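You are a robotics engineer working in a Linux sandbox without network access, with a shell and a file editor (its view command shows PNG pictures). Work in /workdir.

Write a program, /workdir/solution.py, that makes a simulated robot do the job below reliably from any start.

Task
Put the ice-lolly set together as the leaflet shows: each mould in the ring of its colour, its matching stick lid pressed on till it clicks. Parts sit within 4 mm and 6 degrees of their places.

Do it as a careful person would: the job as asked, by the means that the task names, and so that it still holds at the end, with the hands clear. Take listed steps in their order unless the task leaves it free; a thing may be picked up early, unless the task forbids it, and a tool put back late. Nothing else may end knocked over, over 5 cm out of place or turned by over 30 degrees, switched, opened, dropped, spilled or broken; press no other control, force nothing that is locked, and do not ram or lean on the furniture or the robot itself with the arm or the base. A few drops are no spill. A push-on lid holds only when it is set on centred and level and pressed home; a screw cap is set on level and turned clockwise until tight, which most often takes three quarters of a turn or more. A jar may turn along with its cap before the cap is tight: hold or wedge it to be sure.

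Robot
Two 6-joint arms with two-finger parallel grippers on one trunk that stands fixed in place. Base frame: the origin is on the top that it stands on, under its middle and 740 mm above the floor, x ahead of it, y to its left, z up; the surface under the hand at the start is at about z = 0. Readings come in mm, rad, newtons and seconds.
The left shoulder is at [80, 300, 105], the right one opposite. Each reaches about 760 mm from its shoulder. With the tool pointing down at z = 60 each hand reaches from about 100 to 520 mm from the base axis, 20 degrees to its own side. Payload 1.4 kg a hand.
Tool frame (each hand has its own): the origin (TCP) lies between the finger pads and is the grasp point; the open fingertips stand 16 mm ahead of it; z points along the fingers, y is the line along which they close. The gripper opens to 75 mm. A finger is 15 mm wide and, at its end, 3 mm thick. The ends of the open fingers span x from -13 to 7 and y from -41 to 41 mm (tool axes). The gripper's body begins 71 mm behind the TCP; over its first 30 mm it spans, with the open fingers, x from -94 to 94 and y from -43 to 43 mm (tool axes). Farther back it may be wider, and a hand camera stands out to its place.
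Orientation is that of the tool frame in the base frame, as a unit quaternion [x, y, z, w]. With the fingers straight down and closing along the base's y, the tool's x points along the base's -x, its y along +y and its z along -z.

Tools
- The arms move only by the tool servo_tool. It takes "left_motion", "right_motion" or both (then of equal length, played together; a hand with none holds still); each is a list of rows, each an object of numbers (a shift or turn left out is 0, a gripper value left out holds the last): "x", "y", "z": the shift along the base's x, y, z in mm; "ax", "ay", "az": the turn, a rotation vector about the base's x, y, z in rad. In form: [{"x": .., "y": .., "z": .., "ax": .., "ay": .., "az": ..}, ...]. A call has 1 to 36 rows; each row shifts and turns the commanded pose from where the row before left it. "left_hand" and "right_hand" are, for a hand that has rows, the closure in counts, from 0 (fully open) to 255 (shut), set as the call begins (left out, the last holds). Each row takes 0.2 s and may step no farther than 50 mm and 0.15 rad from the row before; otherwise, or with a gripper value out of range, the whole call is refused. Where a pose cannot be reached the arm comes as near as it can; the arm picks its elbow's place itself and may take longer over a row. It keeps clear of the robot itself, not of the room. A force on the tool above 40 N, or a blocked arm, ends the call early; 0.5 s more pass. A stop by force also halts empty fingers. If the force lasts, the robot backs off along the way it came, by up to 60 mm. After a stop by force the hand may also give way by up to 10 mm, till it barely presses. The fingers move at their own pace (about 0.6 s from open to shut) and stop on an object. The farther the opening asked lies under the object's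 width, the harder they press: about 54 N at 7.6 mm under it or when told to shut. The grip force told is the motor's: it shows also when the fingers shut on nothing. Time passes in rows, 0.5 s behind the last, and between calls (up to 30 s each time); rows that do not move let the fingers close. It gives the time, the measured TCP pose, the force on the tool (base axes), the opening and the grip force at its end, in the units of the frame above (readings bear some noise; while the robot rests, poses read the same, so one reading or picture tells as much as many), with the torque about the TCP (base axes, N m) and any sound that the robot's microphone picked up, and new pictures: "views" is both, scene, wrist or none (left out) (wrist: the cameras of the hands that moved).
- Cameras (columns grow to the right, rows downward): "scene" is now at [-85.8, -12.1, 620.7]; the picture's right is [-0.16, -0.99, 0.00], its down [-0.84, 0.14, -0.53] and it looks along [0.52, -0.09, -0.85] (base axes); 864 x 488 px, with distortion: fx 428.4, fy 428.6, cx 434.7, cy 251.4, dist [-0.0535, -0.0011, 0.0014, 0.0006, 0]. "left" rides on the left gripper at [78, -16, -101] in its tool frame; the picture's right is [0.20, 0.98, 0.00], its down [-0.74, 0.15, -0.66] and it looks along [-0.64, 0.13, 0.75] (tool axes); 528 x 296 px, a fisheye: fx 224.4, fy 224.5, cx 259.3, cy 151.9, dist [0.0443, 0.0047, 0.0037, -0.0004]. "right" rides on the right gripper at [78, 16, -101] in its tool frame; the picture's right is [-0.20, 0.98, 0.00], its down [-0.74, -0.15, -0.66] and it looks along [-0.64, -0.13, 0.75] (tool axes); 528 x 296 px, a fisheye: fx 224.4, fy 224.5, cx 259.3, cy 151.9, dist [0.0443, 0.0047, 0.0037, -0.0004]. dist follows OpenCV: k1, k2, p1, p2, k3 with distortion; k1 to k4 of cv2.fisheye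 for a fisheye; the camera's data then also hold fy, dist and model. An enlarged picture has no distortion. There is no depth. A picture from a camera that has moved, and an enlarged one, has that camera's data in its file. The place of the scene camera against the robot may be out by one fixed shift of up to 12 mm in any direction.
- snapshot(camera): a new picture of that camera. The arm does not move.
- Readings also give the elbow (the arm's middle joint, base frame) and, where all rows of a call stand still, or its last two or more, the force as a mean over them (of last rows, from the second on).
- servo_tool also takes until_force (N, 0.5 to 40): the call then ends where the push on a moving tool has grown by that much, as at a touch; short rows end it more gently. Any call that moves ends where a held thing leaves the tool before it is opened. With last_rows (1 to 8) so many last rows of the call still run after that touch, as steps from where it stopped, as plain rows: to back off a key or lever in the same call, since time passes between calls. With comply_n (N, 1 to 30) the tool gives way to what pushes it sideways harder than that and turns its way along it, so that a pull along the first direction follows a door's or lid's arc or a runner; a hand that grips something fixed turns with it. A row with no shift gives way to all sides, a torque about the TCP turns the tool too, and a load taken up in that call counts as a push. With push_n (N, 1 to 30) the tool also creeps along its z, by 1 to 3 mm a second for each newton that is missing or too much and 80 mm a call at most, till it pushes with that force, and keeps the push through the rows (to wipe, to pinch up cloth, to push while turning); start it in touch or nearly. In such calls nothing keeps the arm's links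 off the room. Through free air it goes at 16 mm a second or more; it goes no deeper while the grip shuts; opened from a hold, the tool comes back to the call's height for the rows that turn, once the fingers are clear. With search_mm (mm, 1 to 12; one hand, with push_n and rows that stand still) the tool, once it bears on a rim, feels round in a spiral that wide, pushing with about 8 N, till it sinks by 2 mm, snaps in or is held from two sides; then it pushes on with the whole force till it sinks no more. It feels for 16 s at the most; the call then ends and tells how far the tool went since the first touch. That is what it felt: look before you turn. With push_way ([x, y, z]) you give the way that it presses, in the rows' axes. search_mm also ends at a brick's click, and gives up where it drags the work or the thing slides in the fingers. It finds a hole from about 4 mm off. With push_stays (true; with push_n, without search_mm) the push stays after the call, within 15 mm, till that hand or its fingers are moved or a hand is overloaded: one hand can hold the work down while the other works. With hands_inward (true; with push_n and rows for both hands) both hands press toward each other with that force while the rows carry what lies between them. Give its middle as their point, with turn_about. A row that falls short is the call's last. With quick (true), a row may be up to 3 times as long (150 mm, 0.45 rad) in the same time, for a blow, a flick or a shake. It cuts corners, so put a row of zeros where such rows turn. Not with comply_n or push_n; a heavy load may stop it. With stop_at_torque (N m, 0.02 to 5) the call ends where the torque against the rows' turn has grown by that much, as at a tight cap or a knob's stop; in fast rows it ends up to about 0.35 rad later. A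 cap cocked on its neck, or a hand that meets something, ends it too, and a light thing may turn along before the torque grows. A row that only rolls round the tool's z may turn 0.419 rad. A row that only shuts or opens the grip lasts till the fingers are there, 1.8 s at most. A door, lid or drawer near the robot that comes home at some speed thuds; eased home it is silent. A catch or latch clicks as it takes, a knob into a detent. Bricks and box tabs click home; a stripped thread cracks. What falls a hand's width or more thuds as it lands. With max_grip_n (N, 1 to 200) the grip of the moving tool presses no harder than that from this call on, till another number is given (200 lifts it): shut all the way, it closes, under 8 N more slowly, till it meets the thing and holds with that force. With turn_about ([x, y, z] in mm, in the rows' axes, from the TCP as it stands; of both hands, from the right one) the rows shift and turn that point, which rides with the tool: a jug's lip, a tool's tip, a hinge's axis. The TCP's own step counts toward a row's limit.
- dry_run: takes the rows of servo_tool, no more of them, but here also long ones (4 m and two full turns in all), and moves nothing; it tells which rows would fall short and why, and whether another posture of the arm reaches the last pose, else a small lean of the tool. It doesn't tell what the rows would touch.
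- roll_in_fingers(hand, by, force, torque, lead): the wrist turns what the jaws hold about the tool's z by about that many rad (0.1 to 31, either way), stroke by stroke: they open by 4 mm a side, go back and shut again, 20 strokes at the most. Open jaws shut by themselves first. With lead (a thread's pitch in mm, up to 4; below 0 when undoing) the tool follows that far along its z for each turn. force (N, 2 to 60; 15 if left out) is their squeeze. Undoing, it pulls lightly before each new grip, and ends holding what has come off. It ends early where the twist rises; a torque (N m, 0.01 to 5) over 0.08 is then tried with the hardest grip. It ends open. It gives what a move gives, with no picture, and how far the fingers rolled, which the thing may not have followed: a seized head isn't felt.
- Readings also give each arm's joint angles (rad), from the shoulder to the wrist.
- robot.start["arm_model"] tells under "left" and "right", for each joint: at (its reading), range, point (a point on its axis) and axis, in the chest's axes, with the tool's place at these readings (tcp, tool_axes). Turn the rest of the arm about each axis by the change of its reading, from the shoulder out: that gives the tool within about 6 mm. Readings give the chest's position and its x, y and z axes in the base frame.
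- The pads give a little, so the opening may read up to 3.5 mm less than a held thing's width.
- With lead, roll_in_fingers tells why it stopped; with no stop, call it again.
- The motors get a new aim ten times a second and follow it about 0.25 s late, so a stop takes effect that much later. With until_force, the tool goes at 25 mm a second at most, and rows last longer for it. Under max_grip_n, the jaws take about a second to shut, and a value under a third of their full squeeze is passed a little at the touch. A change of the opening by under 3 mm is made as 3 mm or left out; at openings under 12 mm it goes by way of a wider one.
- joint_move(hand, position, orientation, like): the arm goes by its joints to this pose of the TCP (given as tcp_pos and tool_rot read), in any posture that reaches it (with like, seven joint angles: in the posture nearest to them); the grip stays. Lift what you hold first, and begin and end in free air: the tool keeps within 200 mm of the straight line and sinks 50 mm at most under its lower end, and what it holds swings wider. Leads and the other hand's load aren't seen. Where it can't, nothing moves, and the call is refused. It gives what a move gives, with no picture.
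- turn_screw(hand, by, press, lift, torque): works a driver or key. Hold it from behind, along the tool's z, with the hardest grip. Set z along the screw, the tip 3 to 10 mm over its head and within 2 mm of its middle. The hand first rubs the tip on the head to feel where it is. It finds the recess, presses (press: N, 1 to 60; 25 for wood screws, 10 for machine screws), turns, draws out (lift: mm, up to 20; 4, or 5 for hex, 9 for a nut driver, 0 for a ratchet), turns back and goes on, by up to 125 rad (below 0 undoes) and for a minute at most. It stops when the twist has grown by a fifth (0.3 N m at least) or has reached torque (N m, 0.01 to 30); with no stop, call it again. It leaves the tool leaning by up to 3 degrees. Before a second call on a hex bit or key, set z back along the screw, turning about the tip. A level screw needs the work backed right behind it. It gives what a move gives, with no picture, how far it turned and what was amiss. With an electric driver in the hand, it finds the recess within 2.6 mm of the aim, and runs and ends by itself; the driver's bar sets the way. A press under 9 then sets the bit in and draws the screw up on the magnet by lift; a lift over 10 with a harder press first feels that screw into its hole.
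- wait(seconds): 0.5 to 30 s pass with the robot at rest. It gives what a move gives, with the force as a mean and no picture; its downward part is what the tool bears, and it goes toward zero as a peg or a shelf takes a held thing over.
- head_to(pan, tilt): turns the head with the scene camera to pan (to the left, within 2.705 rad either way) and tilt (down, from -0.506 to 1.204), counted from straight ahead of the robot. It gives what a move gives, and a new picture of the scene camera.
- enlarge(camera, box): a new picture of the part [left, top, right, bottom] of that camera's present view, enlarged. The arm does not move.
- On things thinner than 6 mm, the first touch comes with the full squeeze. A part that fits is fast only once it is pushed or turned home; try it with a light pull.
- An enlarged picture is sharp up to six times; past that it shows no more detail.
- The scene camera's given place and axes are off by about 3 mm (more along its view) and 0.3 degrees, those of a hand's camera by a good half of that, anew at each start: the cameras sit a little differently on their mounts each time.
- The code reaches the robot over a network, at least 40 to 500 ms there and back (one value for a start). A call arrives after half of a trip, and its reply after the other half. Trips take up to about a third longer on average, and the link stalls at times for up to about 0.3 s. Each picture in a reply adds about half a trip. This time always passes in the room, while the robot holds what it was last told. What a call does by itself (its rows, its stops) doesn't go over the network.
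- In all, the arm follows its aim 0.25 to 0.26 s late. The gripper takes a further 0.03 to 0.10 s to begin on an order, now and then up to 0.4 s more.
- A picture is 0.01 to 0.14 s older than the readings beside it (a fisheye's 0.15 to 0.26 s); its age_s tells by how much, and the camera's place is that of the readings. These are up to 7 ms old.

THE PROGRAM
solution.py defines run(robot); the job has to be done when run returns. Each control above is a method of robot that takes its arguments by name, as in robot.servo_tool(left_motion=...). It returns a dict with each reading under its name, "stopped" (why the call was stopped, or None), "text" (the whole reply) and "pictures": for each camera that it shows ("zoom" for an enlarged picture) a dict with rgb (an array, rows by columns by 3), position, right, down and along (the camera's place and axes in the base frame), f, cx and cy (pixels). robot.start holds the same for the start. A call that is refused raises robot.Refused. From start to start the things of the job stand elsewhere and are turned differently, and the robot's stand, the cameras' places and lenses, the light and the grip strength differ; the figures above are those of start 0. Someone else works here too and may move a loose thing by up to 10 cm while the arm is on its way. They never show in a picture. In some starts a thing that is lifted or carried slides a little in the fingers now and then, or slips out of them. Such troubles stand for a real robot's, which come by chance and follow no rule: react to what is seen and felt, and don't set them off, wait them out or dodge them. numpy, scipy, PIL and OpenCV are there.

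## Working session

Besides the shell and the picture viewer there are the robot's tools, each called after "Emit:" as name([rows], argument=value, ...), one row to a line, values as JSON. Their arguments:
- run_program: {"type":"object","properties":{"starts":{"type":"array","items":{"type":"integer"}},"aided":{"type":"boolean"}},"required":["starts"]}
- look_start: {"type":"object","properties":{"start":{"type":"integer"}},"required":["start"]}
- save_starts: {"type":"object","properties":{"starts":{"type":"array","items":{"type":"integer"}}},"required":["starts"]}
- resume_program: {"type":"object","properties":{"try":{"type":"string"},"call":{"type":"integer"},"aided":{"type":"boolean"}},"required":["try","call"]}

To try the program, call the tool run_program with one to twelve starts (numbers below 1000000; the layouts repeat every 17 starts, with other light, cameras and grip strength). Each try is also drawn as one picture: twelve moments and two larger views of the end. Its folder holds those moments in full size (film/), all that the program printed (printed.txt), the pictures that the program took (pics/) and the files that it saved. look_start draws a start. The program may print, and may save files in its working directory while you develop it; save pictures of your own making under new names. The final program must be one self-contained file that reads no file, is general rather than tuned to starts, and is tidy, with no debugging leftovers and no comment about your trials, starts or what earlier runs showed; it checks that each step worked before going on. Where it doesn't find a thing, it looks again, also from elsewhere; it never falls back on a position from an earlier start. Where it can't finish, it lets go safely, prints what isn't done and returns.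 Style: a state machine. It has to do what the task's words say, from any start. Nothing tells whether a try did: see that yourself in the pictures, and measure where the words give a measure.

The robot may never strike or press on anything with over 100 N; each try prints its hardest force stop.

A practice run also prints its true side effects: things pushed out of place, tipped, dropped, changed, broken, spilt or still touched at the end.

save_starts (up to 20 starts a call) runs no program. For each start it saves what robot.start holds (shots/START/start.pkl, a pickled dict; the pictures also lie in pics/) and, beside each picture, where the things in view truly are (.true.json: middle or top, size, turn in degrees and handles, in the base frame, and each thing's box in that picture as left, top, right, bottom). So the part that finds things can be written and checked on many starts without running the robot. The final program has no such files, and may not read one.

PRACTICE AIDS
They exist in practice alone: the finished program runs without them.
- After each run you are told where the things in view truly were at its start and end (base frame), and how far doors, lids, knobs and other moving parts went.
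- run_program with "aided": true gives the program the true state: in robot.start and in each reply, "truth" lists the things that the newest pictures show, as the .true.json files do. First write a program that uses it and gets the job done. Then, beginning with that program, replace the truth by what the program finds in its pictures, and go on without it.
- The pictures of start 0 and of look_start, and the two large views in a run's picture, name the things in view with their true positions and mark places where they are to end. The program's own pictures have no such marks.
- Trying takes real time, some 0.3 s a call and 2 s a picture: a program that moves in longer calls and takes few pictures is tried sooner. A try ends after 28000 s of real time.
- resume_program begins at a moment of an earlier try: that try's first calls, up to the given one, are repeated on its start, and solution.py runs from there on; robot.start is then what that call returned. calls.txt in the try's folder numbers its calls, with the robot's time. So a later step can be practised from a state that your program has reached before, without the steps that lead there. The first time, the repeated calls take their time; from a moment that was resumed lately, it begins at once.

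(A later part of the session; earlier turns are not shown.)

```bash
cd /workdir && cat lt.sh lg.sh && wc -l src/*.py && ./lt.sh 038 42 170 | head -150
```

```text
#!/bin/bash
# lt.sh run start [width]: plans, troubles and results only (plain successes folded)
python3 - $@ <<'P'
import sys,re
L=[l.rstrip() for l in open(f'/workdir/runs/{sys.argv[1]}_start{sys.argv[2]}/log.txt')]
w=int(sys.argv[3]) if len(sys.argv)>3 else 130; call=0; out=[]
for l in L:
    m=re.match(r'> \w+ .*call (\d+)',l)
    if m: call=m.group(1)
    if re.search(r'PLAN|MOVED|^!!|VERIFIED|  rests|NOT CONF|found|Traceback|Error|^> (search|unload|give_up|let_go|inspect|roll)',l):
        l=re.sub(r' ways .*','',l).replace('np.float64',''); l=re.sub(r'(\d)\.\d*',r'\1',l); l=re.sub(r'\[ +','[',l); l=re.sub(r' +',' ',l).replace("Trouble(","").strip()
        if 'VERIFIED' in l and out and 'PLAN' in out[-1]:
            out[-1]='ok '+' '.join(out[-1].split()[2:4]); continue
        out.append(f'{call} {l}'[:w])
s='\n'.join(out); print(re.sub(r'(?m)^(ok .*)\n(?=ok )',r'\1; ',s))
P
#!/bin/bash
# lg.sh run start [width]: log without plain moves
grep -v "^   #[^*]*$" /workdir/runs/$1_start$2/log.txt | cut -c1-${3:-200}
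   176 src/p1_geometry.py
   221 src/p2_shapes.py
   274 src/p3_vision.py
   378 src/p4_finding.py
   260 src/p5_arm.py
   480 src/p6_planning.py
   667 src/p7_job.py
  2456 total
ok plate [265; ok yellow mould; ok orange mould
110 PLAN red mould [259 381 51] t1 left w42 lean 30 r0 to SEAT
131 MOVED red lolly mould [424, -41, 71] -> [422, -39, 55] t 0 call 132
133 VERIFIED red mould [423 -40 54] t0
ok purple mould
161 PLAN blue mould [618 269 18] t85 left w36 lean 120 r1 to [373 134 21] t86
178 MOVED blue lolly mould [330, 140, 19] -> [330, 130, 19] t 86 call 179
180 rests blue mould [330 128 19] t84
183 PLAN blue mould [330 128 19] t84 left w42 lean 75 r1 to [156 -132 85 ] t0
193 > unload blue mould call 193
200 rests blue mould [169 268 21] t84
203 PLAN blue mould [169 268 21] t84 left w42 lean 60 r0 to SEAT
225 MOVED blue lolly mould [362, 53, 70] -> [362, 51, 56] t 6 call 227
227 VERIFIED blue mould [361 52 54] t0
ok green mould; ok yellow lid
285 PLAN orange lid [450 -128 24] t113 right w16 lean 120 r1 to [427 153 20] t71
305 rests orange lid [419 152 17] t71
308 PLAN orange lid [419 152 17] t71 left w16 lean 60 r0 to SEAT
315 !! approach 'the left hand is caught on something')
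335 PLAN orange lid [417 152 18] t71 left w16 lean 60 r0 to SEAT
340 !! approach 'the hand met something on its way to the orange lid')
360 PLAN orange lid [417 152 18] t71 left w16 lean 75 r1 to SEAT
360 !! reach 'the left arm was stopped: out of reach')
380 PLAN orange lid [417 152 18] t71 left w16 lean 75 r1 to SEAT
380 !! reach 'the left arm was stopped: out of reach')
400 PLAN orange lid [417 152 18] t71 left w16 lean 75 r1 to SEAT
400 !! reach 'the left arm was stopped: out of reach')
420 PLAN orange lid [417 152 18] t71 left w16 lean 75 r1 to SEAT
420 !! reach 'the left arm was stopped: out of reach')
440 PLAN orange lid [417 152 18] t71 left w16 lean 75 r1 to SEAT
440 !! reach 'the left arm was stopped: out of reach')
460 PLAN orange lid [417 152 18] t71 left w16 lean 75 r1 to SEAT
460 !! reach 'the left arm was stopped: out of reach')
480 PLAN orange lid [417 152 18] t71 left w16 lean 75 r1 to SEAT
480 !! reach 'the left arm was stopped: out of reach')
500 PLAN orange lid [417 152 18] t71 left w16 lean 75 r1 to SEAT
500 !! reach 'the left arm was stopped: out of reach')
520 PLAN orange lid [417 152 18] t71 left w16 lean 75 r1 to SEAT
520 !! reach 'the left arm was stopped: out of reach')
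540 PLAN orange lid [417 152 18] t71 left w16 lean 75 r1 to SEAT
540 !! reach 'the left arm was stopped: out of reach')
560 PLAN orange lid [417 152 18] t71 left w16 lean 75 r1 to SEAT
560 !! reach 'the left arm was stopped: out of reach')
580 PLAN orange lid [417 152 18] t71 left w16 lean 75 r1 to SEAT
580 !! reach 'the left arm was stopped: out of reach')
600 PLAN red lid [377 -439 24] t113 right w43 lean 120 r1 to [176 214 20] t71
619 rests red lid [178 207 13] t69
622 PLAN red lid [178 207 13] t69 left w16 lean 38 r0 to SEAT
622 !! reach 'the left hand is caught on something')
643 PLAN red lid [178 207 13] t69 left w16 lean 38 r0 to SEAT
643 !! reach 'the left hand is caught on something')
664 PLAN red lid [178 207 13] t69 left w16 lean 38 r0 to SEAT
664 !! reach 'the left hand is caught on something')
685 PLAN red lid [178 207 13] t69 left w16 lean 38 r0 to SEAT
685 !! reach 'the left hand is caught on something')
706 PLAN red lid [178 207 13] t69 left w16 lean 38 r0 to SEAT
706 !! reach 'the left hand is caught on something')
727 PLAN red lid [178 207 13] t69 left w16 lean 38 r0 to SEAT
727 !! reach 'the left hand is caught on something')
748 PLAN red lid [178 207 13] t69 left w16 lean 38 r0 to SEAT
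748 !! reach 'the left hand is caught on something')
769 PLAN red lid [178 207 13] t69 left w16 lean 38 r0 to SEAT
769 !! reach 'the left hand is caught on something')
790 PLAN red lid [178 207 13] t69 left w16 lean 38 r0 to SEAT
790 !! reach 'the left hand is caught on something')
811 PLAN red lid [178 207 13] t69 left w16 lean 38 r0 to SEAT
811 !! reach 'the left hand is caught on something')
832 PLAN red lid [178 207 13] t69 left w16 lean 38 r0 to SEAT
832 !! reach 'the left hand is caught on something')
853 PLAN red lid [178 207 13] t69 left w16 lean 38 r0 to SEAT
853 !! reach 'the left hand is caught on something')
874 PLAN red lid [178 207 13] t69 left w16 lean 38 r0 to SEAT
874 !! reach 'the left hand is caught on something')
895 PLAN red lid [178 207 13] t69 left w16 lean 38 r0 to SEAT
895 !! reach 'the left hand is caught on something')
ok purple lid
945 PLAN blue lid [543 -128 24] t113 right w43 lean -98 r2 to [332 -240 28] t71
964 rests blue lid [332 -246 27] t70
ok blue lid
1001 PLAN green lid [493 -483 24] t113 right w43 lean 120 r1 to [287 -262 28] t71
1020 rests green lid [283 -262 24] t71
ok green lid
```

```bash
cd /workdir && cat src/p5_arm.py
```

```text
# ---------------------------------------------------------------------------
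# An arm. Its joint readings are off by some degrees, so it is calibrated from
# its own camera's pictures. Joint vectors are readings; poses are true ones.
# ---------------------------------------------------------------------------

class Trouble(Exception):
    """A step did not go as planned."""


OPEN = 75.0
MISHAPS = ("out of reach", "leant on")

# Slices of a finger: place along the tool's z, reach along its -x, thickness.
FINGER = ((14.5, 9, 3), (7, 13, 4.4), (0, 17, 5.5), (-10, 25, 8), (-20, 33, 11), (-31, 43, 16), (-45, 58, 23),
          (-64, 94, 29))

# Spheres round the links: frame, centre, radius.
LINKS = ([(1, (0, 0, z), 52) for z in (140, 200, 264)] + [(2, (-60, 0, z), 50) for z in (15, 60, 125, 190, 245)]
         + [(3, (0, 0, 60), 45), (3, (-64, 0, WRIST), 44)])
UPPER_LINK = Box((-31, -40, -31), (31, 40, UPPER_ARM))
PEDESTAL = Round([(80, 38), (0, 38)])

# How stiffly the motors hold the joints (N mm a rad).
STIFFNESS = np.array([300.0, 300.0, 300.0, 15.0, 15.0, 15.0]) * 1000
JOINT_AXES = (2, 1, 1, 1, 0, 2)

# How far friction makes each joint trail its command, and the tool (shift, turn).
FRICTION = np.array([2.0, 5.0, 3.0, 10.0, 10.0, 8.0]) / 1000
TRAIL = np.repeat([2.0, 0.008], 3)

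# Expected errors of the six joints, of the base (shift, turn) and of the camera's mount (shift, turn).
ERROR_SPREAD = np.r_[np.repeat([0.015, 0.045], 3), 9.0, 9.0, 4.0, np.repeat([0.003, 1.0, 0.003], 3)]


def gripper_spheres(hand):
    """Spheres round the shut gripper: x, y, z, radius and the side to which each moves as it opens."""
    y = 18 if hand == "right" else -18
    return np.array([(x, side * thick / 2, z, thick / 2, side) for z, back, thick in FINGER
                     for x in np.linspace(thick / 2 - back, 7 - thick / 2, 4) for side in (-1, 1)]
                    + [corner for side in (-1, 1) for corner in ((-90, side * 26, -62, 6, side), (-90, side * 42, -82, 4, 0))]
                    + [(x, y, -89, 17, 0) for x in (-80, -55, -30, -5) for y in (-33, 0, 33)]
                    + [(-75, 0, -112, 22, 0)] + [(-44, 0, z, 36, 0) for z in (-115, -145, -175)]
                    + [(x, y * x / 86, -122, 15, 0) for x in (5, 30, 55)] + [(86, y, -113, 24, 0)])


class Arm:
    def __init__(self, robot, hand):
        self.robot, self.hand = robot, hand
        self.read(robot.start)
        self.target, self.lead, self.aim = self.q, np.zeros(6), forward(hand, self.q)
        self.lens = robot.start["pictures"][hand]
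        self.white = white_of(self.lens["rgb"])
        self.mount = inv(self.aim) @ camera_pose(self.lens)
        self.gripper = gripper_spheres(hand)
        self.opening, self.clicks, self.came_by = OPEN, 0, []
        self.error, self.marks = np.zeros(18), []
        self.postures, self.doubt = [], 32.0       # from where it has been calibrated, and how far (mm) it may be off

    def read(self, reply):
        self.q = joints_from_reading(self.hand, reply[f"{self.hand}_joint angles"])
        self.gap = reply[f"{self.hand}_finger_gap"]
        self.force = np.array(reply[f"{self.hand}_ft_force"])

    def base(self):
        return shifted(turned(HERE, self.error[9:12], ARM_BASE[self.hand]), self.error[6:9])

    def tool(self, q=None):
        return self.base() @ forward(self.hand, (self.q if q is None else q) + self.error[:6])

    def mount_fix(self):
        return shifted(turned(HERE, self.error[15:], self.mount[:3, 3]), self.error[12:15])

    def camera(self, q=None):
        return self.tool(q) @ self.mount_fix() @ self.mount

    def solve(self, T):
        """Joint readings for tool poses, and how far (rad) they stay inside their ranges."""
        q, room = inverse(self.hand, inv(self.base()) @ T)
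        q = q - self.error[:6]
        return q, np.minimum(room, np.minimum(q - JOINT_LOW, JOINT_HIGH - q).min(-1))

    def gripper_points(self, opening):
        return self.gripper[:, :3] + np.multiply.outer(opening, self.gripper[:, 4] / 2)[..., None] * EY

    def frames(self, q):
        """The frames of the links. The error of the base belongs to the hand's readings, not to the shoulder."""
        frames = link_frames(self.hand, q + self.error[:6])
        return frames[:2] + [self.base() @ frame for frame in frames[2:]]

    def spheres(self, q, opening):
        """Centres and radii of the spheres round the links and the gripper, and the frames of the links."""
        frames = self.frames(q)
        links = np.stack([frames[k][..., :3, :] @ (*centre, 1) for k, centre, _ in LINKS], -2)
        centres = np.concatenate([links, apply(frames[-1], self.gripper_points(opening))], -2)
        return centres, np.r_[[radius for _, _, radius in LINKS], self.gripper[:, 3]], frames

    def members(self):
        """The arm as an obstacle to the other one."""
        centres, radii, _ = self.spheres(self.q, OPEN)
        blocks = [*zip(centres[:len(LINKS)], radii), *((apply(self.tool(), (0, 0, z)), 100) for z in (-130, -60))]
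        blocks.append((ARM_BASE[self.hand] + 70 * EZ, 70))
        return [(None, Round([(r, r), (-r, r)]), pose(centre)) for centre, r in blocks]

    # Moving

    def run(self, path, **options):
        """Plays a list of joint vectors, one a row, and tells why it stopped early, if it did."""
        for first in range(0, len(path), 36):
            rows = []
            for T in forward(self.hand, np.array(path[first:first + 36])):
                aim = stepped(T, self.lead)
                rows.append(dict(zip(("x", "y", "z", "ax", "ay", "az"), step_between(self.aim, aim).tolist())))
                self.aim = aim
            reply = self.robot.servo_tool(**{f"{self.hand}_motion": rows}, **options)
            self.read(reply)
            self.clicks += any(line.startswith("heard") and ("snap" in line or "click" in line)
                               for line in reply["text"].splitlines())
            stop = reply["stopped"] or next((words for words in MISHAPS if words in reply["text"]), None)
            if stop:
                self.target, self.lead, self.aim = self.q, np.zeros(6), forward(self.hand, self.q)
                return stop
        self.target = path[-1]
        return None

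    def move(self, path, **options):
        stop = self.run(path, **options)
        if stop:
            raise Trouble(f"the {self.hand} arm was stopped: {stop}")

    def sweep(self, corners):
        """Moves along straight lines between joint vectors, slowing down at each."""
        path, start, self.lead = [], self.target, self.lead - np.clip(self.lead, -TRAIL, TRAIL)
        for end in corners:
            fine = forward(self.hand, np.linspace(start, end, 31))
            effort = np.maximum(norm(np.diff(fine[:, :3, 3], axis=0)) / 44, norm(rotvec(fine[1:] @ inv(fine[:-1]))) / 0.135)
            effort = np.r_[0, np.cumsum(np.maximum(effort, np.abs(end - start).max() / 30 / 0.15) + 1e-9)]
            t = np.linspace(0, 1, 2 + int(1.55 * effort[-1]))[1:]
            shares = np.interp(t - np.sin(2 * np.pi * t) / (4 * np.pi), effort / effort[-1], np.linspace(0, 1, 31))
            path += list(start + shares[:, None] * (end - start))
            start = end
        self.came_by = [self.target] + path
        self.move(path + [path[-1]] * 2)
        self.came_by = []

    def retreat(self):
        """Goes back a little along a sweep that was stopped."""
        way, self.came_by = self.came_by, []
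        if way:
            self.sweep([way[max(0, np.argmin(norm(np.array(way) - self.q)) - 3)]])

    def glide(self, *poses, step=5.0, touch=None):
        """Moves slowly along straight lines through tool poses, since the soft wrist strays from them at speed.

        With touch (N), it ends where it meets that force, and tells if it did.
        """
        path = [self.target]
        for end in poses:
            start = self.tool(path[-1])
            distance, angle = apart(start, end)
            count = 1 + int(max(distance, 100 * angle) / step)
            q, room = self.solve(blend(start, end, np.arange(1, count + 1) / count))
            if room.min() < -0.01:
                raise Trouble(f"the {self.hand} arm cannot reach that far")
            path += list(q)
        rows = list(path[1:] + FRICTION * np.tanh(np.diff(path, axis=0) / 0.002))
        stop = self.run(rows + [rows[-1], path[-1]], **({"until_force": touch} if touch else {}))
        if stop and "as was asked" not in stop:
            raise Trouble(f"the {self.hand} arm was stopped: {stop}")
        return bool(stop)

    def miss(self):
        """The shift and turn that are missing to the target."""
        return step_between(forward(self.hand, self.q), forward(self.hand, self.target))

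    def settle(self, tolerance=1.3):
        """Leads the command past the target until the soft joints have arrived."""
        for _ in range(3):
            distance, angle = norm(self.miss().reshape(2, 3))
            if max(distance, 110 * angle) < tolerance:
                break
            if distance > 14:
                raise Trouble(f"the {self.hand} hand is caught on something")
            self.lead = self.lead + 0.8 * self.miss()
            self.move([self.target] * 2)

    def strain(self, q, point, force):
        """How far the joints' commands must lie beyond the joints for the tool to push with that force."""
        torques = [np.sum(np.cross(point - frame[..., :3, 3], force) * frame[..., :3, axis], -1)
                   for frame, axis in zip(self.frames(q), JOINT_AXES)]
        return np.stack(torques, -1) / STIFFNESS

    def push(self, point, before, after):
        """Changes evenly the force with which the tool pushes down at a point."""
        rest = self.target
        start, end = (rest + self.strain(rest, point, -force * EZ) for force in (before, after))
        self.move(list(np.linspace(start, end, 2 + int(np.abs(end - start).sum() / 0.06))[1:]) + [end] * 2)
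        self.target = rest

    def set_fingers(self, opening):
        self.opening = min(opening, OPEN)
        self.move([self.target] * 4, **{f"{self.hand}_hand": int(round(255 * (1 - self.opening / OPEN)))})

    # Looking

    def view_of(self, picture):
        return View(picture, self.white, self.tool() @ self.mount_fix() @ inv(forward(self.hand, self.q)) @ camera_pose(picture))

    def look(self):
        return self.view_of(self.robot.snapshot(camera=self.hand)["pictures"][self.hand])

    def look_closely(self, points):
        """An enlarged view of the part of the picture that holds the points."""
        lens = View(self.lens, self.white, self.camera())
        pixels = lens.project(points)
        half = np.clip(np.ptp(pixels, axis=0).max() / 2 + 8, 44, 130)
        middle = np.clip((pixels.min(0) + pixels.max(0)) / 2, half, lens.size - half)
        box = [int(n) for n in np.r_[middle - half, middle + half]]
        return self.view_of(self.robot.enlarge(camera=self.hand, box=box)["pictures"]["zoom"])

    def learn(self, view, things, doubt):
        """Calibrates on the coloured things in a view, and tells how far (mm) they were from where expected."""
        members = [member for thing in things if thing.sure for member in thing.placed() if member[0] in COLOURS]
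        eye, expected = pose(view.T[:3, 3]), view.T
        scales = [scale for scale in (45, 35, 25, 18, 12, 8, 5, 3, 2, 1.5, 1, 1) if scale < 1.2 * doubt]
        fit = fit_body([(colour, shape, inv(eye) @ T) for colour, shape, T in members], eye,
                       outlines_near(members, view, 1.5 * doubt), doubt * np.repeat([0.4, 0.002], 3), scales)
        view.T = eye @ inv(fit.T) @ expected
        to_tool, misses = inv(self.tool() @ self.mount_fix()) @ expected @ inv(view.T), []
        for colour, shape, T in members:
            outlines = outlines_near([(colour, shape, T)], view, 5, [m for m in members if m[2] is not T])
            fit = fit_body([(colour, shape, HERE)], T, outlines, (4, 4, 4, 1e-3, 1e-3, 1e-3), (3, 2, 1, 0.7, 0.5))
            if fit.count >= 20 and fit.share > 0.5 and norm(fit.doubt()[:3]) < 3:
                middle = shape.height.mean() * EZ
                self.marks.append((self.q, apply(to_tool @ fit.T, middle), apply(T, middle)))
                ray = unit(apply(expected @ inv(view.T) @ fit.T, middle) - expected[:3, 3])
                misses.append(norm(np.cross(ray, apply(T, middle) - expected[:3, 3])))
        if misses:
            self.calibrate()
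        view.T = self.camera()
        return float(np.median(misses)) if len(misses) >= 3 else None

    def calibrated(self):
        postures, marks = len(self.postures), len(self.marks)
        return postures >= 5 and marks >= 16 and self.doubt <= 8 or postures >= 12

    def calibrate(self):
        q, seen, known = (np.array(column) for column in zip(*self.marks))
        sight = seen - self.mount[:3, 3]
        ray, depth_noise = unit(sight), 1.0 + 0.025 * norm(sight)

        def misfit(error):
            self.error = error
            miss = apply(inv(self.tool(q) @ self.mount_fix()), known[:, None])[:, 0] - seen
            along = np.sum(miss * ray, 1)
            miss = np.c_[(miss - along[:, None] * ray) / 1.5, along / depth_noise]
            return np.r_[(miss / (1 + norm(miss)[:, None] ** 2 / 2) ** 0.25).ravel(), error / ERROR_SPREAD]

        self.error = least_squares(misfit, self.error, x_scale=ERROR_SPREAD, max_nfev=25).x
```

```bash
cd /workdir && cat src/p7_job.py
```

```text
# ---------------------------------------------------------------------------
# The job
# ---------------------------------------------------------------------------

# The leaflet's steps, each a kind of part and the colours that it may take in any order.
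STEPS = [("plate", (None,))] + [(kind, row) for kind in ("mould", "lid") for row in (COLOURS[:3], COLOURS[3:])]
PARTS = [(kind, colour) for kind, colours in STEPS for colour in colours]
RACKS = (("mould rack", 1), ("lid rack", -1))
PRESS_FORCES = (7, 13, 18, 24, 30)
HEAD = {"pan": -0.12, "tilt": 0.97}
HEAD_ASIDE = ({"pan": -0.9, "tilt": 1.05}, {"pan": 0.75, "tilt": 1.05})
IN_HAND = (4, 4, 4, 0.15, 0.15, 0.15)
LEVEL = (4, 4, 2, 0.004, 0.004, 0.02)
STILL = (4, 4, 2, 0.004, 0.004, 0.06)
IN_RING = (0.7, 0.7, 1.0, 0.2, 0.2, 0.02)
RING_DEPTH = 44.0       # how far under its mouth a seated mould passes through its ring
SQUASH = 0.88           # the share of its width that is left of a lid which gives in the grip
MOST_TROUBLES, MOST_LOOKS, MOST_CARRIES = 45, 14, 15


def carried(tool, old, new, round_part):
    """The tool pose that follows a part from one pose to another; a round part's turn about its axis is left out."""
    turn = turn_from_to(old[:3, 2], new[:3, 2]) if round_part else rotvec(new @ inv(old))
    return shifted(turned(tool, turn, old[:3, 3]), new[:3, 3] - old[:3, 3])


def extent(members, margin):
    """Points that bound the members with a margin."""
    corners = np.vstack([points for _, shape, T in members for points in shape.corners(T, 8)])
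    return np.vstack([corners + margin * way for way in np.vstack([np.eye(3), -np.eye(3)])])


class Job:
    """The state machine. Each state is a method that returns the next one."""

    def __init__(self, robot):
        self.robot = robot
        self.arms = [Arm(robot, hand) for hand in HANDS]
        self.things = [Thing("robot", HERE)]
        self.planner = Planner(self.arms, self.things)
        self.white = self.lens = None
        self.level = HERE
        self.part = self.seat = self.arm = self.take = self.put = self.hold = None
        self.to_seat = False
        self.had_plate = False      # the plate has been seated on the stand
        self.audit_due = False      # parts of the set may have been disturbed since they were measured
        self.clicked = set()        # the colours whose lids have clicked home
        self.way_back = []          # tool poses that lead the working hand back into free space
        self.visited = []           # postures from which a hand has looked since the last carry
        self.unseen = NOTHING       # places where a missing part may still be
        self.troubles = self.searches = self.retries = 0
        self.carries = dict.fromkeys(PARTS, 0)

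    def run(self, state):
        while state:
            try:
                state = state()
            except Exception as trouble:
                print(f"{state.__name__}: {trouble}")
                self.troubles += 1
                beyond = self.troubles - MOST_TROUBLES
                state = self.recover if beyond < 0 else self.give_up if beyond < 3 else self.report

    # What is known

    def known(self, kind, colour=None):
        return next((thing for thing in self.things if (thing.kind, thing.colour) == (kind, colour)), None)

    def note(self, thing):
        if thing:
            self.things[:] = [other for other in self.things if other.name != thing.name] + [thing]

    def seat_of(self, kind, colour):
        plate = self.known("plate")
        plate_T = plate.T if kind != "plate" and plate and plate.seated else self.known("stand").T @ pose(PLATE_TOP * EZ)
        return plate_T if kind == "plate" else plate_T @ pose((*RINGS[colour], MOULD_TOP - PLATE_TOP))

    def in_ring(self, part):
        """Whether a mould, open or closed, is in its ring, upright or not."""
        plate = self.known("plate")
        return (bool(plate) and plate.seated and (part.kind == "mould" or part.colour in self.clicked)
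                and alike(part.T, self.seat_of("mould", part.colour), 25, 0.45))

    def set_before(self, last):
        """The members of the set as it will stand up to the end of that part's step, without the part."""
        count = 1 + next(k for k, (kind, colours) in enumerate(STEPS) if kind == last.kind and last.colour in colours)
        return members_of([Thing(kind, self.seat_of(kind, colour), colour) for kind, colours in STEPS[:count]
                           for colour in colours if (kind, colour) != (last.kind, last.colour)])

    def undone(self):
        return [name for name in PARTS if not (self.known(*name) and self.known(*name).seated)]

    def loose(self):
        """The parts that are still to be seated and have not been given up, in the leaflet's order."""
        return [self.known(*name) for name in self.undone() if self.known(*name) and self.carries[name] < MOST_CARRIES]

    def next_step(self):
        undone = self.undone()
        ready = [part for part in self.loose()
                 if {"plate": None, "mould": PARTS[0], "lid": ("mould", part.colour)}[part.kind] not in undone]
        steps = ([part for part in ready if part.kind == kind and part.colour in colours] for kind, colours in STEPS)
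        return next(filter(None, steps), [])

    # Moving and looking

    def go(self, arm, q, margin=25.0):
        holding = arm is self.arm and self.hold is not None
        load = apply(self.hold, self.part.skin()) if holding else NOTHING
        arm.sweep(self.planner.space(arm, self.part if holding else None).travel(q, load, margin))
        if holding:
            self.part.T = arm.tool() @ self.hold

    def park(self, keep=None):
        for arm in self.arms:
            if arm is not keep and norm(arm.target - PARK) > 0.2:
                self.go(arm, PARK)

    def look_toward(self, points):
        """Takes a hand to a new posture from which it sees the most of the points. Tells which hand and which points."""
        choices = []
        for arm in self.arms:
            q, sizes = self.planner.space(arm).lookouts(points, 30.0)
            novelty = np.min([np.ones(len(q))] + [norm(arm.camera(q)[:, :3, 3] - eye) / 150 for eye in self.visited], 0)
            choices += zip(sizes.sum(1) * novelty, [arm] * len(q), q, sizes > 0)
        _, arm, q, seen = max(choices, key=lambda choice: choice[0], default=(0, None, None, [False]))
        if not np.any(seen):
            return None, seen
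        self.park(keep=arm)
        self.go(arm, q, 30.0)
        self.visited.append(arm.camera()[:3, 3])
        return arm, seen

    def hidden_places(self):
        """Points just over the table that the scene camera does not see well."""
        points = np.array(list(product(np.arange(20, 780, 40), np.arange(-780, 640, 40), [28.0])))
        obstacles = Obstacles(members_of(self.things) + [member for arm in self.arms for member in arm.members()])
        points = points[obstacles.clearance(points[:, None], 0.0, 12.0) >= 12]
        lines = np.moveaxis(np.linspace(points, self.planner.eye, 50)[1:-12], 0, 1)
        return points[(obstacles.clearance(lines, 0.0, 10.0) < 10) | ~self.lens.shows(self.lens.project(points), 10)]

    def scene_view(self, picture):
        return View(picture, self.white, self.level @ camera_pose(picture))

    def scene_close_up(self, points):
        pixels = self.lens.project(points)
        half = np.clip((np.ptp(pixels, axis=0) / (16, 9)).max() * np.array([8, 4.5]), (96, 54), self.lens.size / 2)
        middle = np.clip((pixels.min(0) + pixels.max(0)) / 2, half, self.lens.size - half)
        box = [int(n) for n in np.r_[middle - half, middle + half]]
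        return self.scene_view(self.robot.enlarge(camera="scene", box=box)["pictures"]["zoom"])

    def mosaic(self):
        width, height = self.lens.size
        tile = np.array([304, 171])
        corners = product(np.linspace(0, width - tile[0], 3), np.linspace(0, height - tile[1], 3))
        boxes = [[int(n) for n in (*corner, *(corner + tile))] for corner in corners]
        return self.scene_view(stitch([self.robot.enlarge(camera="scene", box=box)["pictures"]["zoom"] for box in boxes]))

    def assess(self, thing, view, slack, reach=12.0):
        """The pose at which the view shows a thing that is expected nearby, and how well (0 if not at all)."""
        others, floor = [other for other in self.things if other is not thing], -np.inf
        if thing.colour in self.clicked:
            thing = Thing("closed mould", thing.T, thing.colour)
            others = [other for other in others if other.colour != thing.colour]
        plate = self.known("plate")
        if thing.shape and plate and plate.seated and np.all(np.abs(apply(inv(plate.T), thing.middle())[:2]) < (110, 70)):
            floor = PLATE_TOP       # the steel below mirrors the part
        fit = fit_thing(thing, view, slack, reach, others, floor, -RING_DEPTH * (slack is IN_RING))
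        if fit.count < max(30, 0.3 * np.sum(fit.gap > -3)) or fit.share < 0.18:
            return fit.T, 0.0
        if not thing.shape:
            return fit.T, fit.share
        sight = Sight(view, self.things, halo=int(3 * view.focal[0] / norm(thing.middle() - view.T[:3, 3])))
        shown, missing = sight.agreement(Thing(thing.kind, fit.T), view.mask(thing.colour))
        return fit.T, (missing < 0.3 * shown) * (shown - 2 * missing) * (0.3 + 0.7 * fit.share)

    def measured(self, thing, view, slack, reach=12.0):
        T, merit = self.assess(thing, view, slack, reach)
        return T if merit > 0 else None

    def likeliest(self, thing, view, trials):
        """The best of several fits, each given as a pose to begin from, its slack, its reach and its weight."""
        before, results = thing.T, []
        for thing.T, slack, reach, weight in trials:
            T, merit = self.assess(thing, view, slack, reach)
            results.append((weight * merit, T))
        thing.T = before
        merit, T = max(results, key=lambda result: result[0])
        return T if merit > 0 else None

    def presumed(self, thing, view):
        """The pose of a thing that could not be measured, if the view does not speak against it."""
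        if not Sight(view, self.things, halo=10).confirms(thing):
            raise Trouble(f"the {thing.name} is not where it was")
        return thing.T

    def locate(self, thing, view, slack, within=np.inf):
        T = self.measured(thing, view, slack)
        return T if T is not None and apart(T, thing.T)[0] < within else self.presumed(thing, view)

    def ring_in(self, view):
        """The present part's seat, as the view shows the plate."""
        plate = self.known("plate")
        return self.locate(plate, view, LEVEL) @ inv(plate.T) @ self.seat

    def judge(self, part, view):
        """Measures a part in a view of the scene camera and notes if it is seated. Tells if it was made out."""
        plate, stand, upright = self.known("plate"), self.known("stand"), self.in_ring(part)
        if upright:
            T = self.measured(plate, view, LEVEL)
            plate.T = plate.T if T is None else pose(T[:3, 3] * (1, 1, 0) + PLATE_TOP * EZ, yaw_of(T) * EZ)
            part.T = self.seat_of(part.kind, part.colour)
        T = self.measured(part, view, IN_RING, 21) if upright else self.measured(part, view, NEARBY)
        if T is None:
            return False
        if part is plate:
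            part.seated = bool(stand) and np.all(np.less(apart(self.seat_of("plate", None), T), (3.5, 0.035)))
            self.had_plate |= part.seated
        else:
            part.seated = upright and alike(part.T, T, 4.0, rad(3.5 if part.colour in self.clicked else 4.5))
        part.T, part.sure = part.T if upright and part.seated else T, True
        self.join(part)
        return True

    def join(self, part):
        """Keeps a lid that has clicked home and its mould together."""
        if part.colour in self.clicked:
            for kind, seated in (("lid", part.seated), ("mould", self.in_ring(part))):
                other = self.known(kind, part.colour) or Thing(kind, part.T, part.colour)
                other.T, other.seated = part.T, seated
                self.note(other)

    def find_missing(self, view):
        """Finds the things that are not known, and returns the parts among them."""
        before = list(self.things)
        if not self.known("plate"):
            self.note(find_plate(view))
        plate = self.known("plate")
        if plate and plate not in before and abs(plate.T[2, 3] - PLATE_TOP) < 5 and plate.T[2, 2] > 0.998:
            plate.seated = self.had_plate
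            if plate.seated:
                self.note(Thing("stand", flat_pose(*plate.T[:2, 3], 0, yaw_of(plate.T))))
        if not self.known("stand"):
            self.note(find_stand(view))
        sight = Sight(view, self.things)
        for colour in COLOURS:
            kinds = KINDS[:1] if colour in self.clicked else KINDS
            for part in sight.find_parts(colour, [kind for kind in kinds if not self.known(kind, colour)]):
                self.note(part)
                self.join(part)
        return [thing for thing in self.things if thing not in before and thing.shape]

    def take_stock(self, view):
        """Forgets what the view contradicts and finds what is missing."""
        certain = [find_leaflet(view), find_basket(view), *(find_rack(view, *rack) for rack in RACKS), self.holding() and self.part]
        for thing in certain:
            self.note(thing)
        sight = Sight(view, self.things)
        self.things[:] = [thing for thing in self.things if thing in certain or sight.confirms(thing)]
        for colour in self.clicked:
            if not all(self.known(kind, colour) for kind in KINDS):
                self.things[:] = [thing for thing in self.things if thing.colour != colour]
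        if self.part in self.things and not (self.part.sure or self.holding() or self.judge(self.part, view)):
            self.things.remove(self.part)
        for part in self.find_missing(view):
            if self.in_ring(part):
                self.judge(part, view)

    def holding(self):
        return self.hold is not None and self.fingers_stopped()

    def fingers_stopped(self):
        """Whether the fingers have stopped at about the part's width. Its edges sink into the pads."""
        return self.arm.gap > 0.85 * self.take.width - 2.5

    def measure_hold(self, also=(), must=True):
        """Finds how the part lies in the hand, where it may have slid, and returns the view."""
        arm, part = self.arm, self.part
        if not self.holding():
            raise Trouble(f"the {part.name} is no longer in the hand")
        part.T = arm.tool() @ self.hold
        view = arm.look_closely(extent(part.placed() + list(also), 10))
        squashed = part.kind == "lid" and arm.gap < self.take.width - 2.2
        T = self.likeliest(part, view.stretched(arm.tool(), 1 / SQUASH) if squashed else view,
                           [(arm.tool() @ spin(1, turn) @ self.hold, IN_HAND, reach, weight)
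< truncated lines 287-349 >
...ss, 0.6 * arm.doubt), 7, 32)
        return self.check

    def check(self):
        """Makes sure with the scene camera that everything is where it is believed to be."""
        self.park()
        sight = Sight(self.scene_view(self.robot.snapshot(camera="scene")["pictures"]["scene"]), self.things)
        return self.choose if all(sight.confirms(thing) for thing in self.things if thing.sure) else self.survey

    def audit(self):
        """Measures each mould in the set anew, with its lid if it has one."""
        self.park()
        self.audit_due = False
        for part in [thing for thing in self.things if thing.kind == "mould" and thing.seated]:
            self.judge(part, self.scene_close_up(extent(part.placed(), 35)))
        return self.check

    def survey(self):
        self.park()
        self.take_stock(self.mosaic())
        return self.choose

    def search(self):
        """Looks for missing things, first with the head turned aside, then with the hands' cameras."""
        self.searches += 1
        if self.searches <= len(HEAD_ASIDE):
            self.park()
            self.robot.head_to(**HEAD_ASIDE[self.searches - 1])
            view = self.mosaic()
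            self.robot.head_to(**HEAD)
            self.unseen = self.hidden_places()
            self.unseen = self.unseen[~(view.shows(view.project(self.unseen), 30) & (self.unseen[:, 0] > 200)
                                        & ~self.lens.shows(self.lens.project(self.unseen), 10))]
        else:
            arm, seen = self.look_toward(self.unseen)
            if not arm:
                self.searches = MOST_LOOKS
                return self.survey
            view, self.unseen = arm.look(), self.unseen[~seen]
        self.find_missing(view)
        return self.choose

    def inspect(self):
        """Has a hand's camera look at a part that the scene camera has not made out."""
        part = self.part
        arm, _ = self.look_toward(apply(part.T, part.skin(30.0)))
        if not arm or len(self.visited) > 3 + self.searches:
            part.sure = True
            return self.choose
        arm.learn(arm.look(), self.things, 7.0)
        view = arm.look_closely(extent(part.placed(), 35))
        self.things.remove(part)
        self.find_missing(view)
        return self.choose

    def choose(self):
        """Decides what to do next: find, inspect, clear away or seat a part."""
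        if self.audit_due:
            return self.audit
        if self.hold is not None:
            return self.carry if self.to_seat and self.known("stand") and self.part in self.next_step() else self.unload
        if not all(arm.calibrated() for arm in self.arms):
            return self.calibrate
        if self.known("stand") and all(self.known(*name) for name in PARTS):
            self.searches = 0
        elif self.searches < MOST_LOOKS:
            return self.search
        step = self.next_step() if self.known("stand") else []
        if not step:
            return self.finish
        for part in self.loose():
            if not part.sure and (part in step or self.crowds_set(part)):
                self.part = part
                return self.inspect
        for part in self.loose():
            if self.crowds_set(part) and not part.cleared and part is not step[0] and not self.in_ring(part):
                part.cleared, built = True, self.set_before(part)
                if self.crowds_set(part, 5) or self.planner.pick_risk(part, built) > self.planner.pick_risk(part) + 2 * REGRIP_RISK:
                    if self.adopt(part, lambda seat: self.planner.aside(part, seat, built) or self.planner.extricate(part, DEAD_END_RISK)):
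                        return self.reach
        for part in step:
            if self.adopt(part, lambda seat: self.planner.to_seat(part, seat, DEAD_END_RISK)):
                return self.reach
        for part, other in product(step, self.loose()):
            if other is not part and other.shape and norm(other.middle() - part.middle()) < 160:
                room = [(None, Round([(150, 150), (0, 150)]), pose(part.middle() * (1, 1, 0)))]
                if self.adopt(other, lambda seat: self.planner.aside(other, seat, room + self.set_before(other))):
                    return self.reach
        for part in step:
            if self.adopt(part, lambda seat: self.planner.to_seat(part, seat, WORST_RISK)):
                return self.reach
        self.carries[step[0].kind, step[0].colour] += MOST_CARRIES / 3
        step[0].sure = not step[0].shape
        raise Trouble(f"no way to take the {step[0].name}")

    def crowds_set(self, part, distance=130.0):
        base = self.known("stand").placed()[:1]
        return part.shape and Obstacles(base).clearance(part.middle()[None] * (1, 1, 0) + 8 * EZ, 0.0, distance) < distance

    def adopt(self, part, plan):
        """Makes a carry of a part the present one, if there is one."""
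        seat = self.seat_of(part.kind, part.colour)
        move = plan(seat)
        if move:
            self.part, self.seat, self.take, self.put, self.arm = part, seat, move.take, move.put, move.take.arm
            self.to_seat, self.retries, self.visited = bool(move.put) and move.put.part_T is seat, 0, []
            self.carries[part.kind, part.colour] += 1
        return move

    def reach(self):
        """Brings the open hand before the part and looks at it closely."""
        arm, part, take = self.arm, self.part, self.take
        self.park(keep=arm)
        arm.set_fingers(take.opening())
        self.go(arm, arm.solve(shifted(take.tool, take.empty[-1]))[0])
        arm.settle(5.0)
        arm.learn(arm.look(), self.things, 7.0)
        view = arm.look_closely(extent(part.placed(), 14))
        part.sure = part.seated = part.cleared = False
        T = self.likeliest(part, view, [(part.T, LEANING, 21, 1)] if self.in_ring(part) else
                           [(part.T, STILL, 12, 1.15), (part.T, NEARBY, 12, 1)])
        part.T = self.presumed(part, view) if T is None else T
        take.tool = carried(take.tool, take.part_T, part.T, part.shape)
        if not take.is_free():
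            part.sure = True
            return self.choose
        return self.approach

    def approach(self):
        """Moves the fingers in round or over the part."""
        arm, take = self.arm, self.take
        self.way_back = [shifted(take.tool, shift) for shift in take.empty]
        self.planner.failed.append(take.tool)
        if arm.glide(*self.way_back[::-1], take.tool, touch=12) and apart(arm.tool(), take.tool)[0] > 4:
            raise Trouble(f"the hand met something on its way to the {self.part.name}")
        arm.settle()
        return self.roll if take.stroke else self.grasp

    def roll(self):
        """Rolls the part out of its tight place under one finger. It has to be found again afterwards."""
        take = self.take
        self.things.remove(self.part)
        self.arm.glide(*[shifted(take.tool, shift) for shift in take.stroke], step=3.0)
        self.way_back = []
        self.arm.glide(*[shifted(take.tool, take.stroke[-1] + shift) for shift in take.loaded])
        return self.survey

    def grasp(self):
        """Takes the part and lifts it, unless it only has to be stood upright in its ring."""
        arm, part, take = self.arm, self.part, self.take
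        arm.set_fingers(0)
        if not self.fingers_stopped() or arm.gap > take.width + 3.5:
            raise Trouble(f"the fingers closed to {arm.gap} mm on the {part.name}")
        arm.opening, arm.clicks, self.hold, self.way_back = take.width, 0, inv(take.tool) @ part.T, []
        if not self.put:
            self.hold = squared(self.hold)
        if self.to_seat and self.in_ring(part):
            self.put, self.way_back = take, [shifted(take.tool, shift) for shift in take.loaded]
            return self.seat_mould
        arm.glide(*[shifted(take.tool, shift) for shift in take.loaded])
        self.measure_hold(must=False)
        self.planner.failed.pop()
        return self.carry

    def carry(self):
        """Takes the part to where it is to be put down, as it now lies in the hand."""
        arm, part = self.arm, self.part
        if self.to_seat:
            self.seat = self.put.part_T = self.seat_of(part.kind, part.colour)
        put = self.put and self.planner.stance_for(arm, part, self.hold, self.take.width, self.put.part_T, WORST_RISK)
        if not put:
            return self.unload
        self.put, planned = put, self.hold
        self.go(arm, arm.solve(shifted(put.tool, put.loaded[-1]))[0])
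        self.measure_hold(must=self.to_seat)
        if not alike(self.hold, planned, 5, 0.1):
            return self.carry
        self.way_back = [shifted(put.tool, shift) for shift in put.loaded]
        if not self.to_seat:
            return self.lay_down
        return {"plate": self.seat_plate, "mould": self.seat_mould, "lid": self.seat_lid}[part.kind]

    def unload(self):
        """Finds a place where the part in the hand can be laid down."""
        self.to_seat, self.put = False, self.planner.set_down(self.arm, self.part, self.hold, self.take.width, self.seat)
        return self.carry if self.put else self.let_go

    def lay_down(self):
        arm, put = self.arm, self.put
        arm.learn(arm.look(), self.things, 7.0)
        tool = carried(put.tool, put.tool @ self.hold, put.part_T, self.part.shape)
        arm.settle()
        arm.glide(*[shifted(tool, shift) for shift in put.loaded[::-1]], shifted(tool, 0.5 * EZ), touch=7)
        if apart(arm.tool(), tool)[0] > 12:
            raise Trouble(f"the {self.part.name} met something on its way down")
        return self.release

    def seat_plate(self):
        """Lines the plate up with the pins as the scene camera sees both, and lowers it."""
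        plate, target = self.part, self.seat
        holes = PIN_X * np.outer((-1, 1), EX)
        for _ in range(5):
            self.hover(target, 25)
            seen = self.locate(plate, self.scene_close_up(extent(plate.placed(), 10)), (5, 5, 0.3, 0.002, 0.002, 0.03))
            target = plate.T @ inv(seen) @ self.seat
            if norm((apply(seen, holes) - apply(self.seat, holes))[:, :2]).max() < 1.5:
                break
        self.lower(target, 1, 4.3, step=4, touch=14)
        self.measure_hold()
        if not alike(plate.T, target, 6, 0.05):
            raise Trouble("the plate did not go down over the pins")
        return self.release

    def seat_mould(self):
        """Lines the mould up with its ring as the hand's camera sees both, and lowers it without pushing.

        Should its shoulder catch on the ring, it slides home once it is let go.
        """
        mould = self.part
        if not self.in_ring(mould):
            self.hover(self.seat, 54)
        target = self.ring_in(self.measure_hold([m for m in self.known("plate").placed() if m[0] == mould.colour]))
        self.hover(target, np.clip(mould.T[2, 3] - target[2, 3] + 5, 5, 47))
        self.lower(target, 2, 16, touch=7)
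        return self.release

    def seat_lid(self):
        """Lines the lid up with its mould as the hand's camera sees both, and sets it in."""
        mould = self.known("mould", self.part.colour)
        self.hover(mould.T, 32 if self.retries == 1 else 60)
        target = self.locate(mould, self.measure_hold(mould.placed()), LEVEL, within=8)
        self.hover(target, 13)
        self.lower(target, 0, 4.3, step=3, touch=14)
        lid, T, hold = self.part, self.part.T, self.hold
        self.measure_hold(must=False)
        if not alike(self.hold, hold, 12, 0.2):
            raise Trouble(f"the {lid.name} has been pushed round in the fingers")
        lid.T, self.hold = T, hold
        return self.press

    def press(self):
        """Presses the lid straight down, harder and harder, until it clicks."""
        arm, lid = self.arm, self.part
        for before, force in zip((0,) + PRESS_FORCES, PRESS_FORCES):
            arm.push(lid.T[:3, 3], before, force)
            if arm.clicks or arm.force[2] > 28:
                break
        arm.push(lid.T[:3, 3], force, 0)
        if not arm.clicks:
            raise Trouble(f"the {lid.name} did not click")
        return self.release

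    def release(self):
        arm, part = self.arm, self.part
        if arm.clicks and part.kind == "lid":
            self.clicked.add(part.colour)
        tool = arm.tool(arm.target)
        part.T = self.seat if self.to_seat else self.put.part_T
        self.hold, self.way_back = None, [shifted(tool, shift) for shift in self.put.empty]
        arm.set_fingers(self.put.opening())
        arm.glide(*self.way_back)
        self.way_back = []
        return self.verify

    def verify(self):
        """Measures with the scene camera where the part has come to rest."""
        self.park()
        made_out = self.judge(self.part, self.scene_close_up(extent(self.part.placed(), 15)))
        self.audit_due = not self.loose()
        return self.check if made_out else self.survey

    def recover(self):
        """Backs away. A part that is still in the hand gets two more tries and is then laid down."""
        self.audit_due = True
        if self.hold is not None and not self.holding():
            self.things.remove(self.part)
            self.hold = None
        for arm in self.arms:
            arm.retreat()
        if self.holding() and self.part.kind == "lid" and (self.arm.clicks or self.part.colour in self.clicked):
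            return self.release
        way_back, self.way_back = self.way_back, []
        if way_back:
            if not self.holding():
                self.arm.set_fingers(self.take.opening())
            self.arm.glide(*way_back)
        if not self.holding():
            return self.survey
        self.retries += 1
        return self.check if self.retries <= 2 else self.unload if self.retries <= 4 else self.let_go

    def let_go(self):
        """Lowers the part in the hand straight down until it rests on something, and leaves it there."""
        arm, tool = self.arm, self.arm.tool()
        drop = apply(tool @ self.hold, self.part.skin())[:, 2].min()
        drops = [d for d in np.linspace(0, drop, 30) if along(arm, tool, [-d * EZ])[1].min() > 0]
        arm.glide(shifted(tool, -max(drops, default=0.0) * EZ), touch=5)
        self.things.remove(self.part)
        self.hold = None
        arm.set_fingers(arm.gap + SPARE_OPENING)
        arm.glide(tool)
        return self.survey if self.troubles < MOST_TROUBLES else self.finish

    def give_up(self):
        return self.let_go if self.holding() else self.finish

    def finish(self):
        self.park()
        return self.report

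    def report(self):
        for kind, colour in self.undone():
            print(f"not done: the {Thing(kind, HERE, colour).name} is not in its place")
        return None


def run(robot):
    job = Job(robot)
    job.run(job.begin)
```

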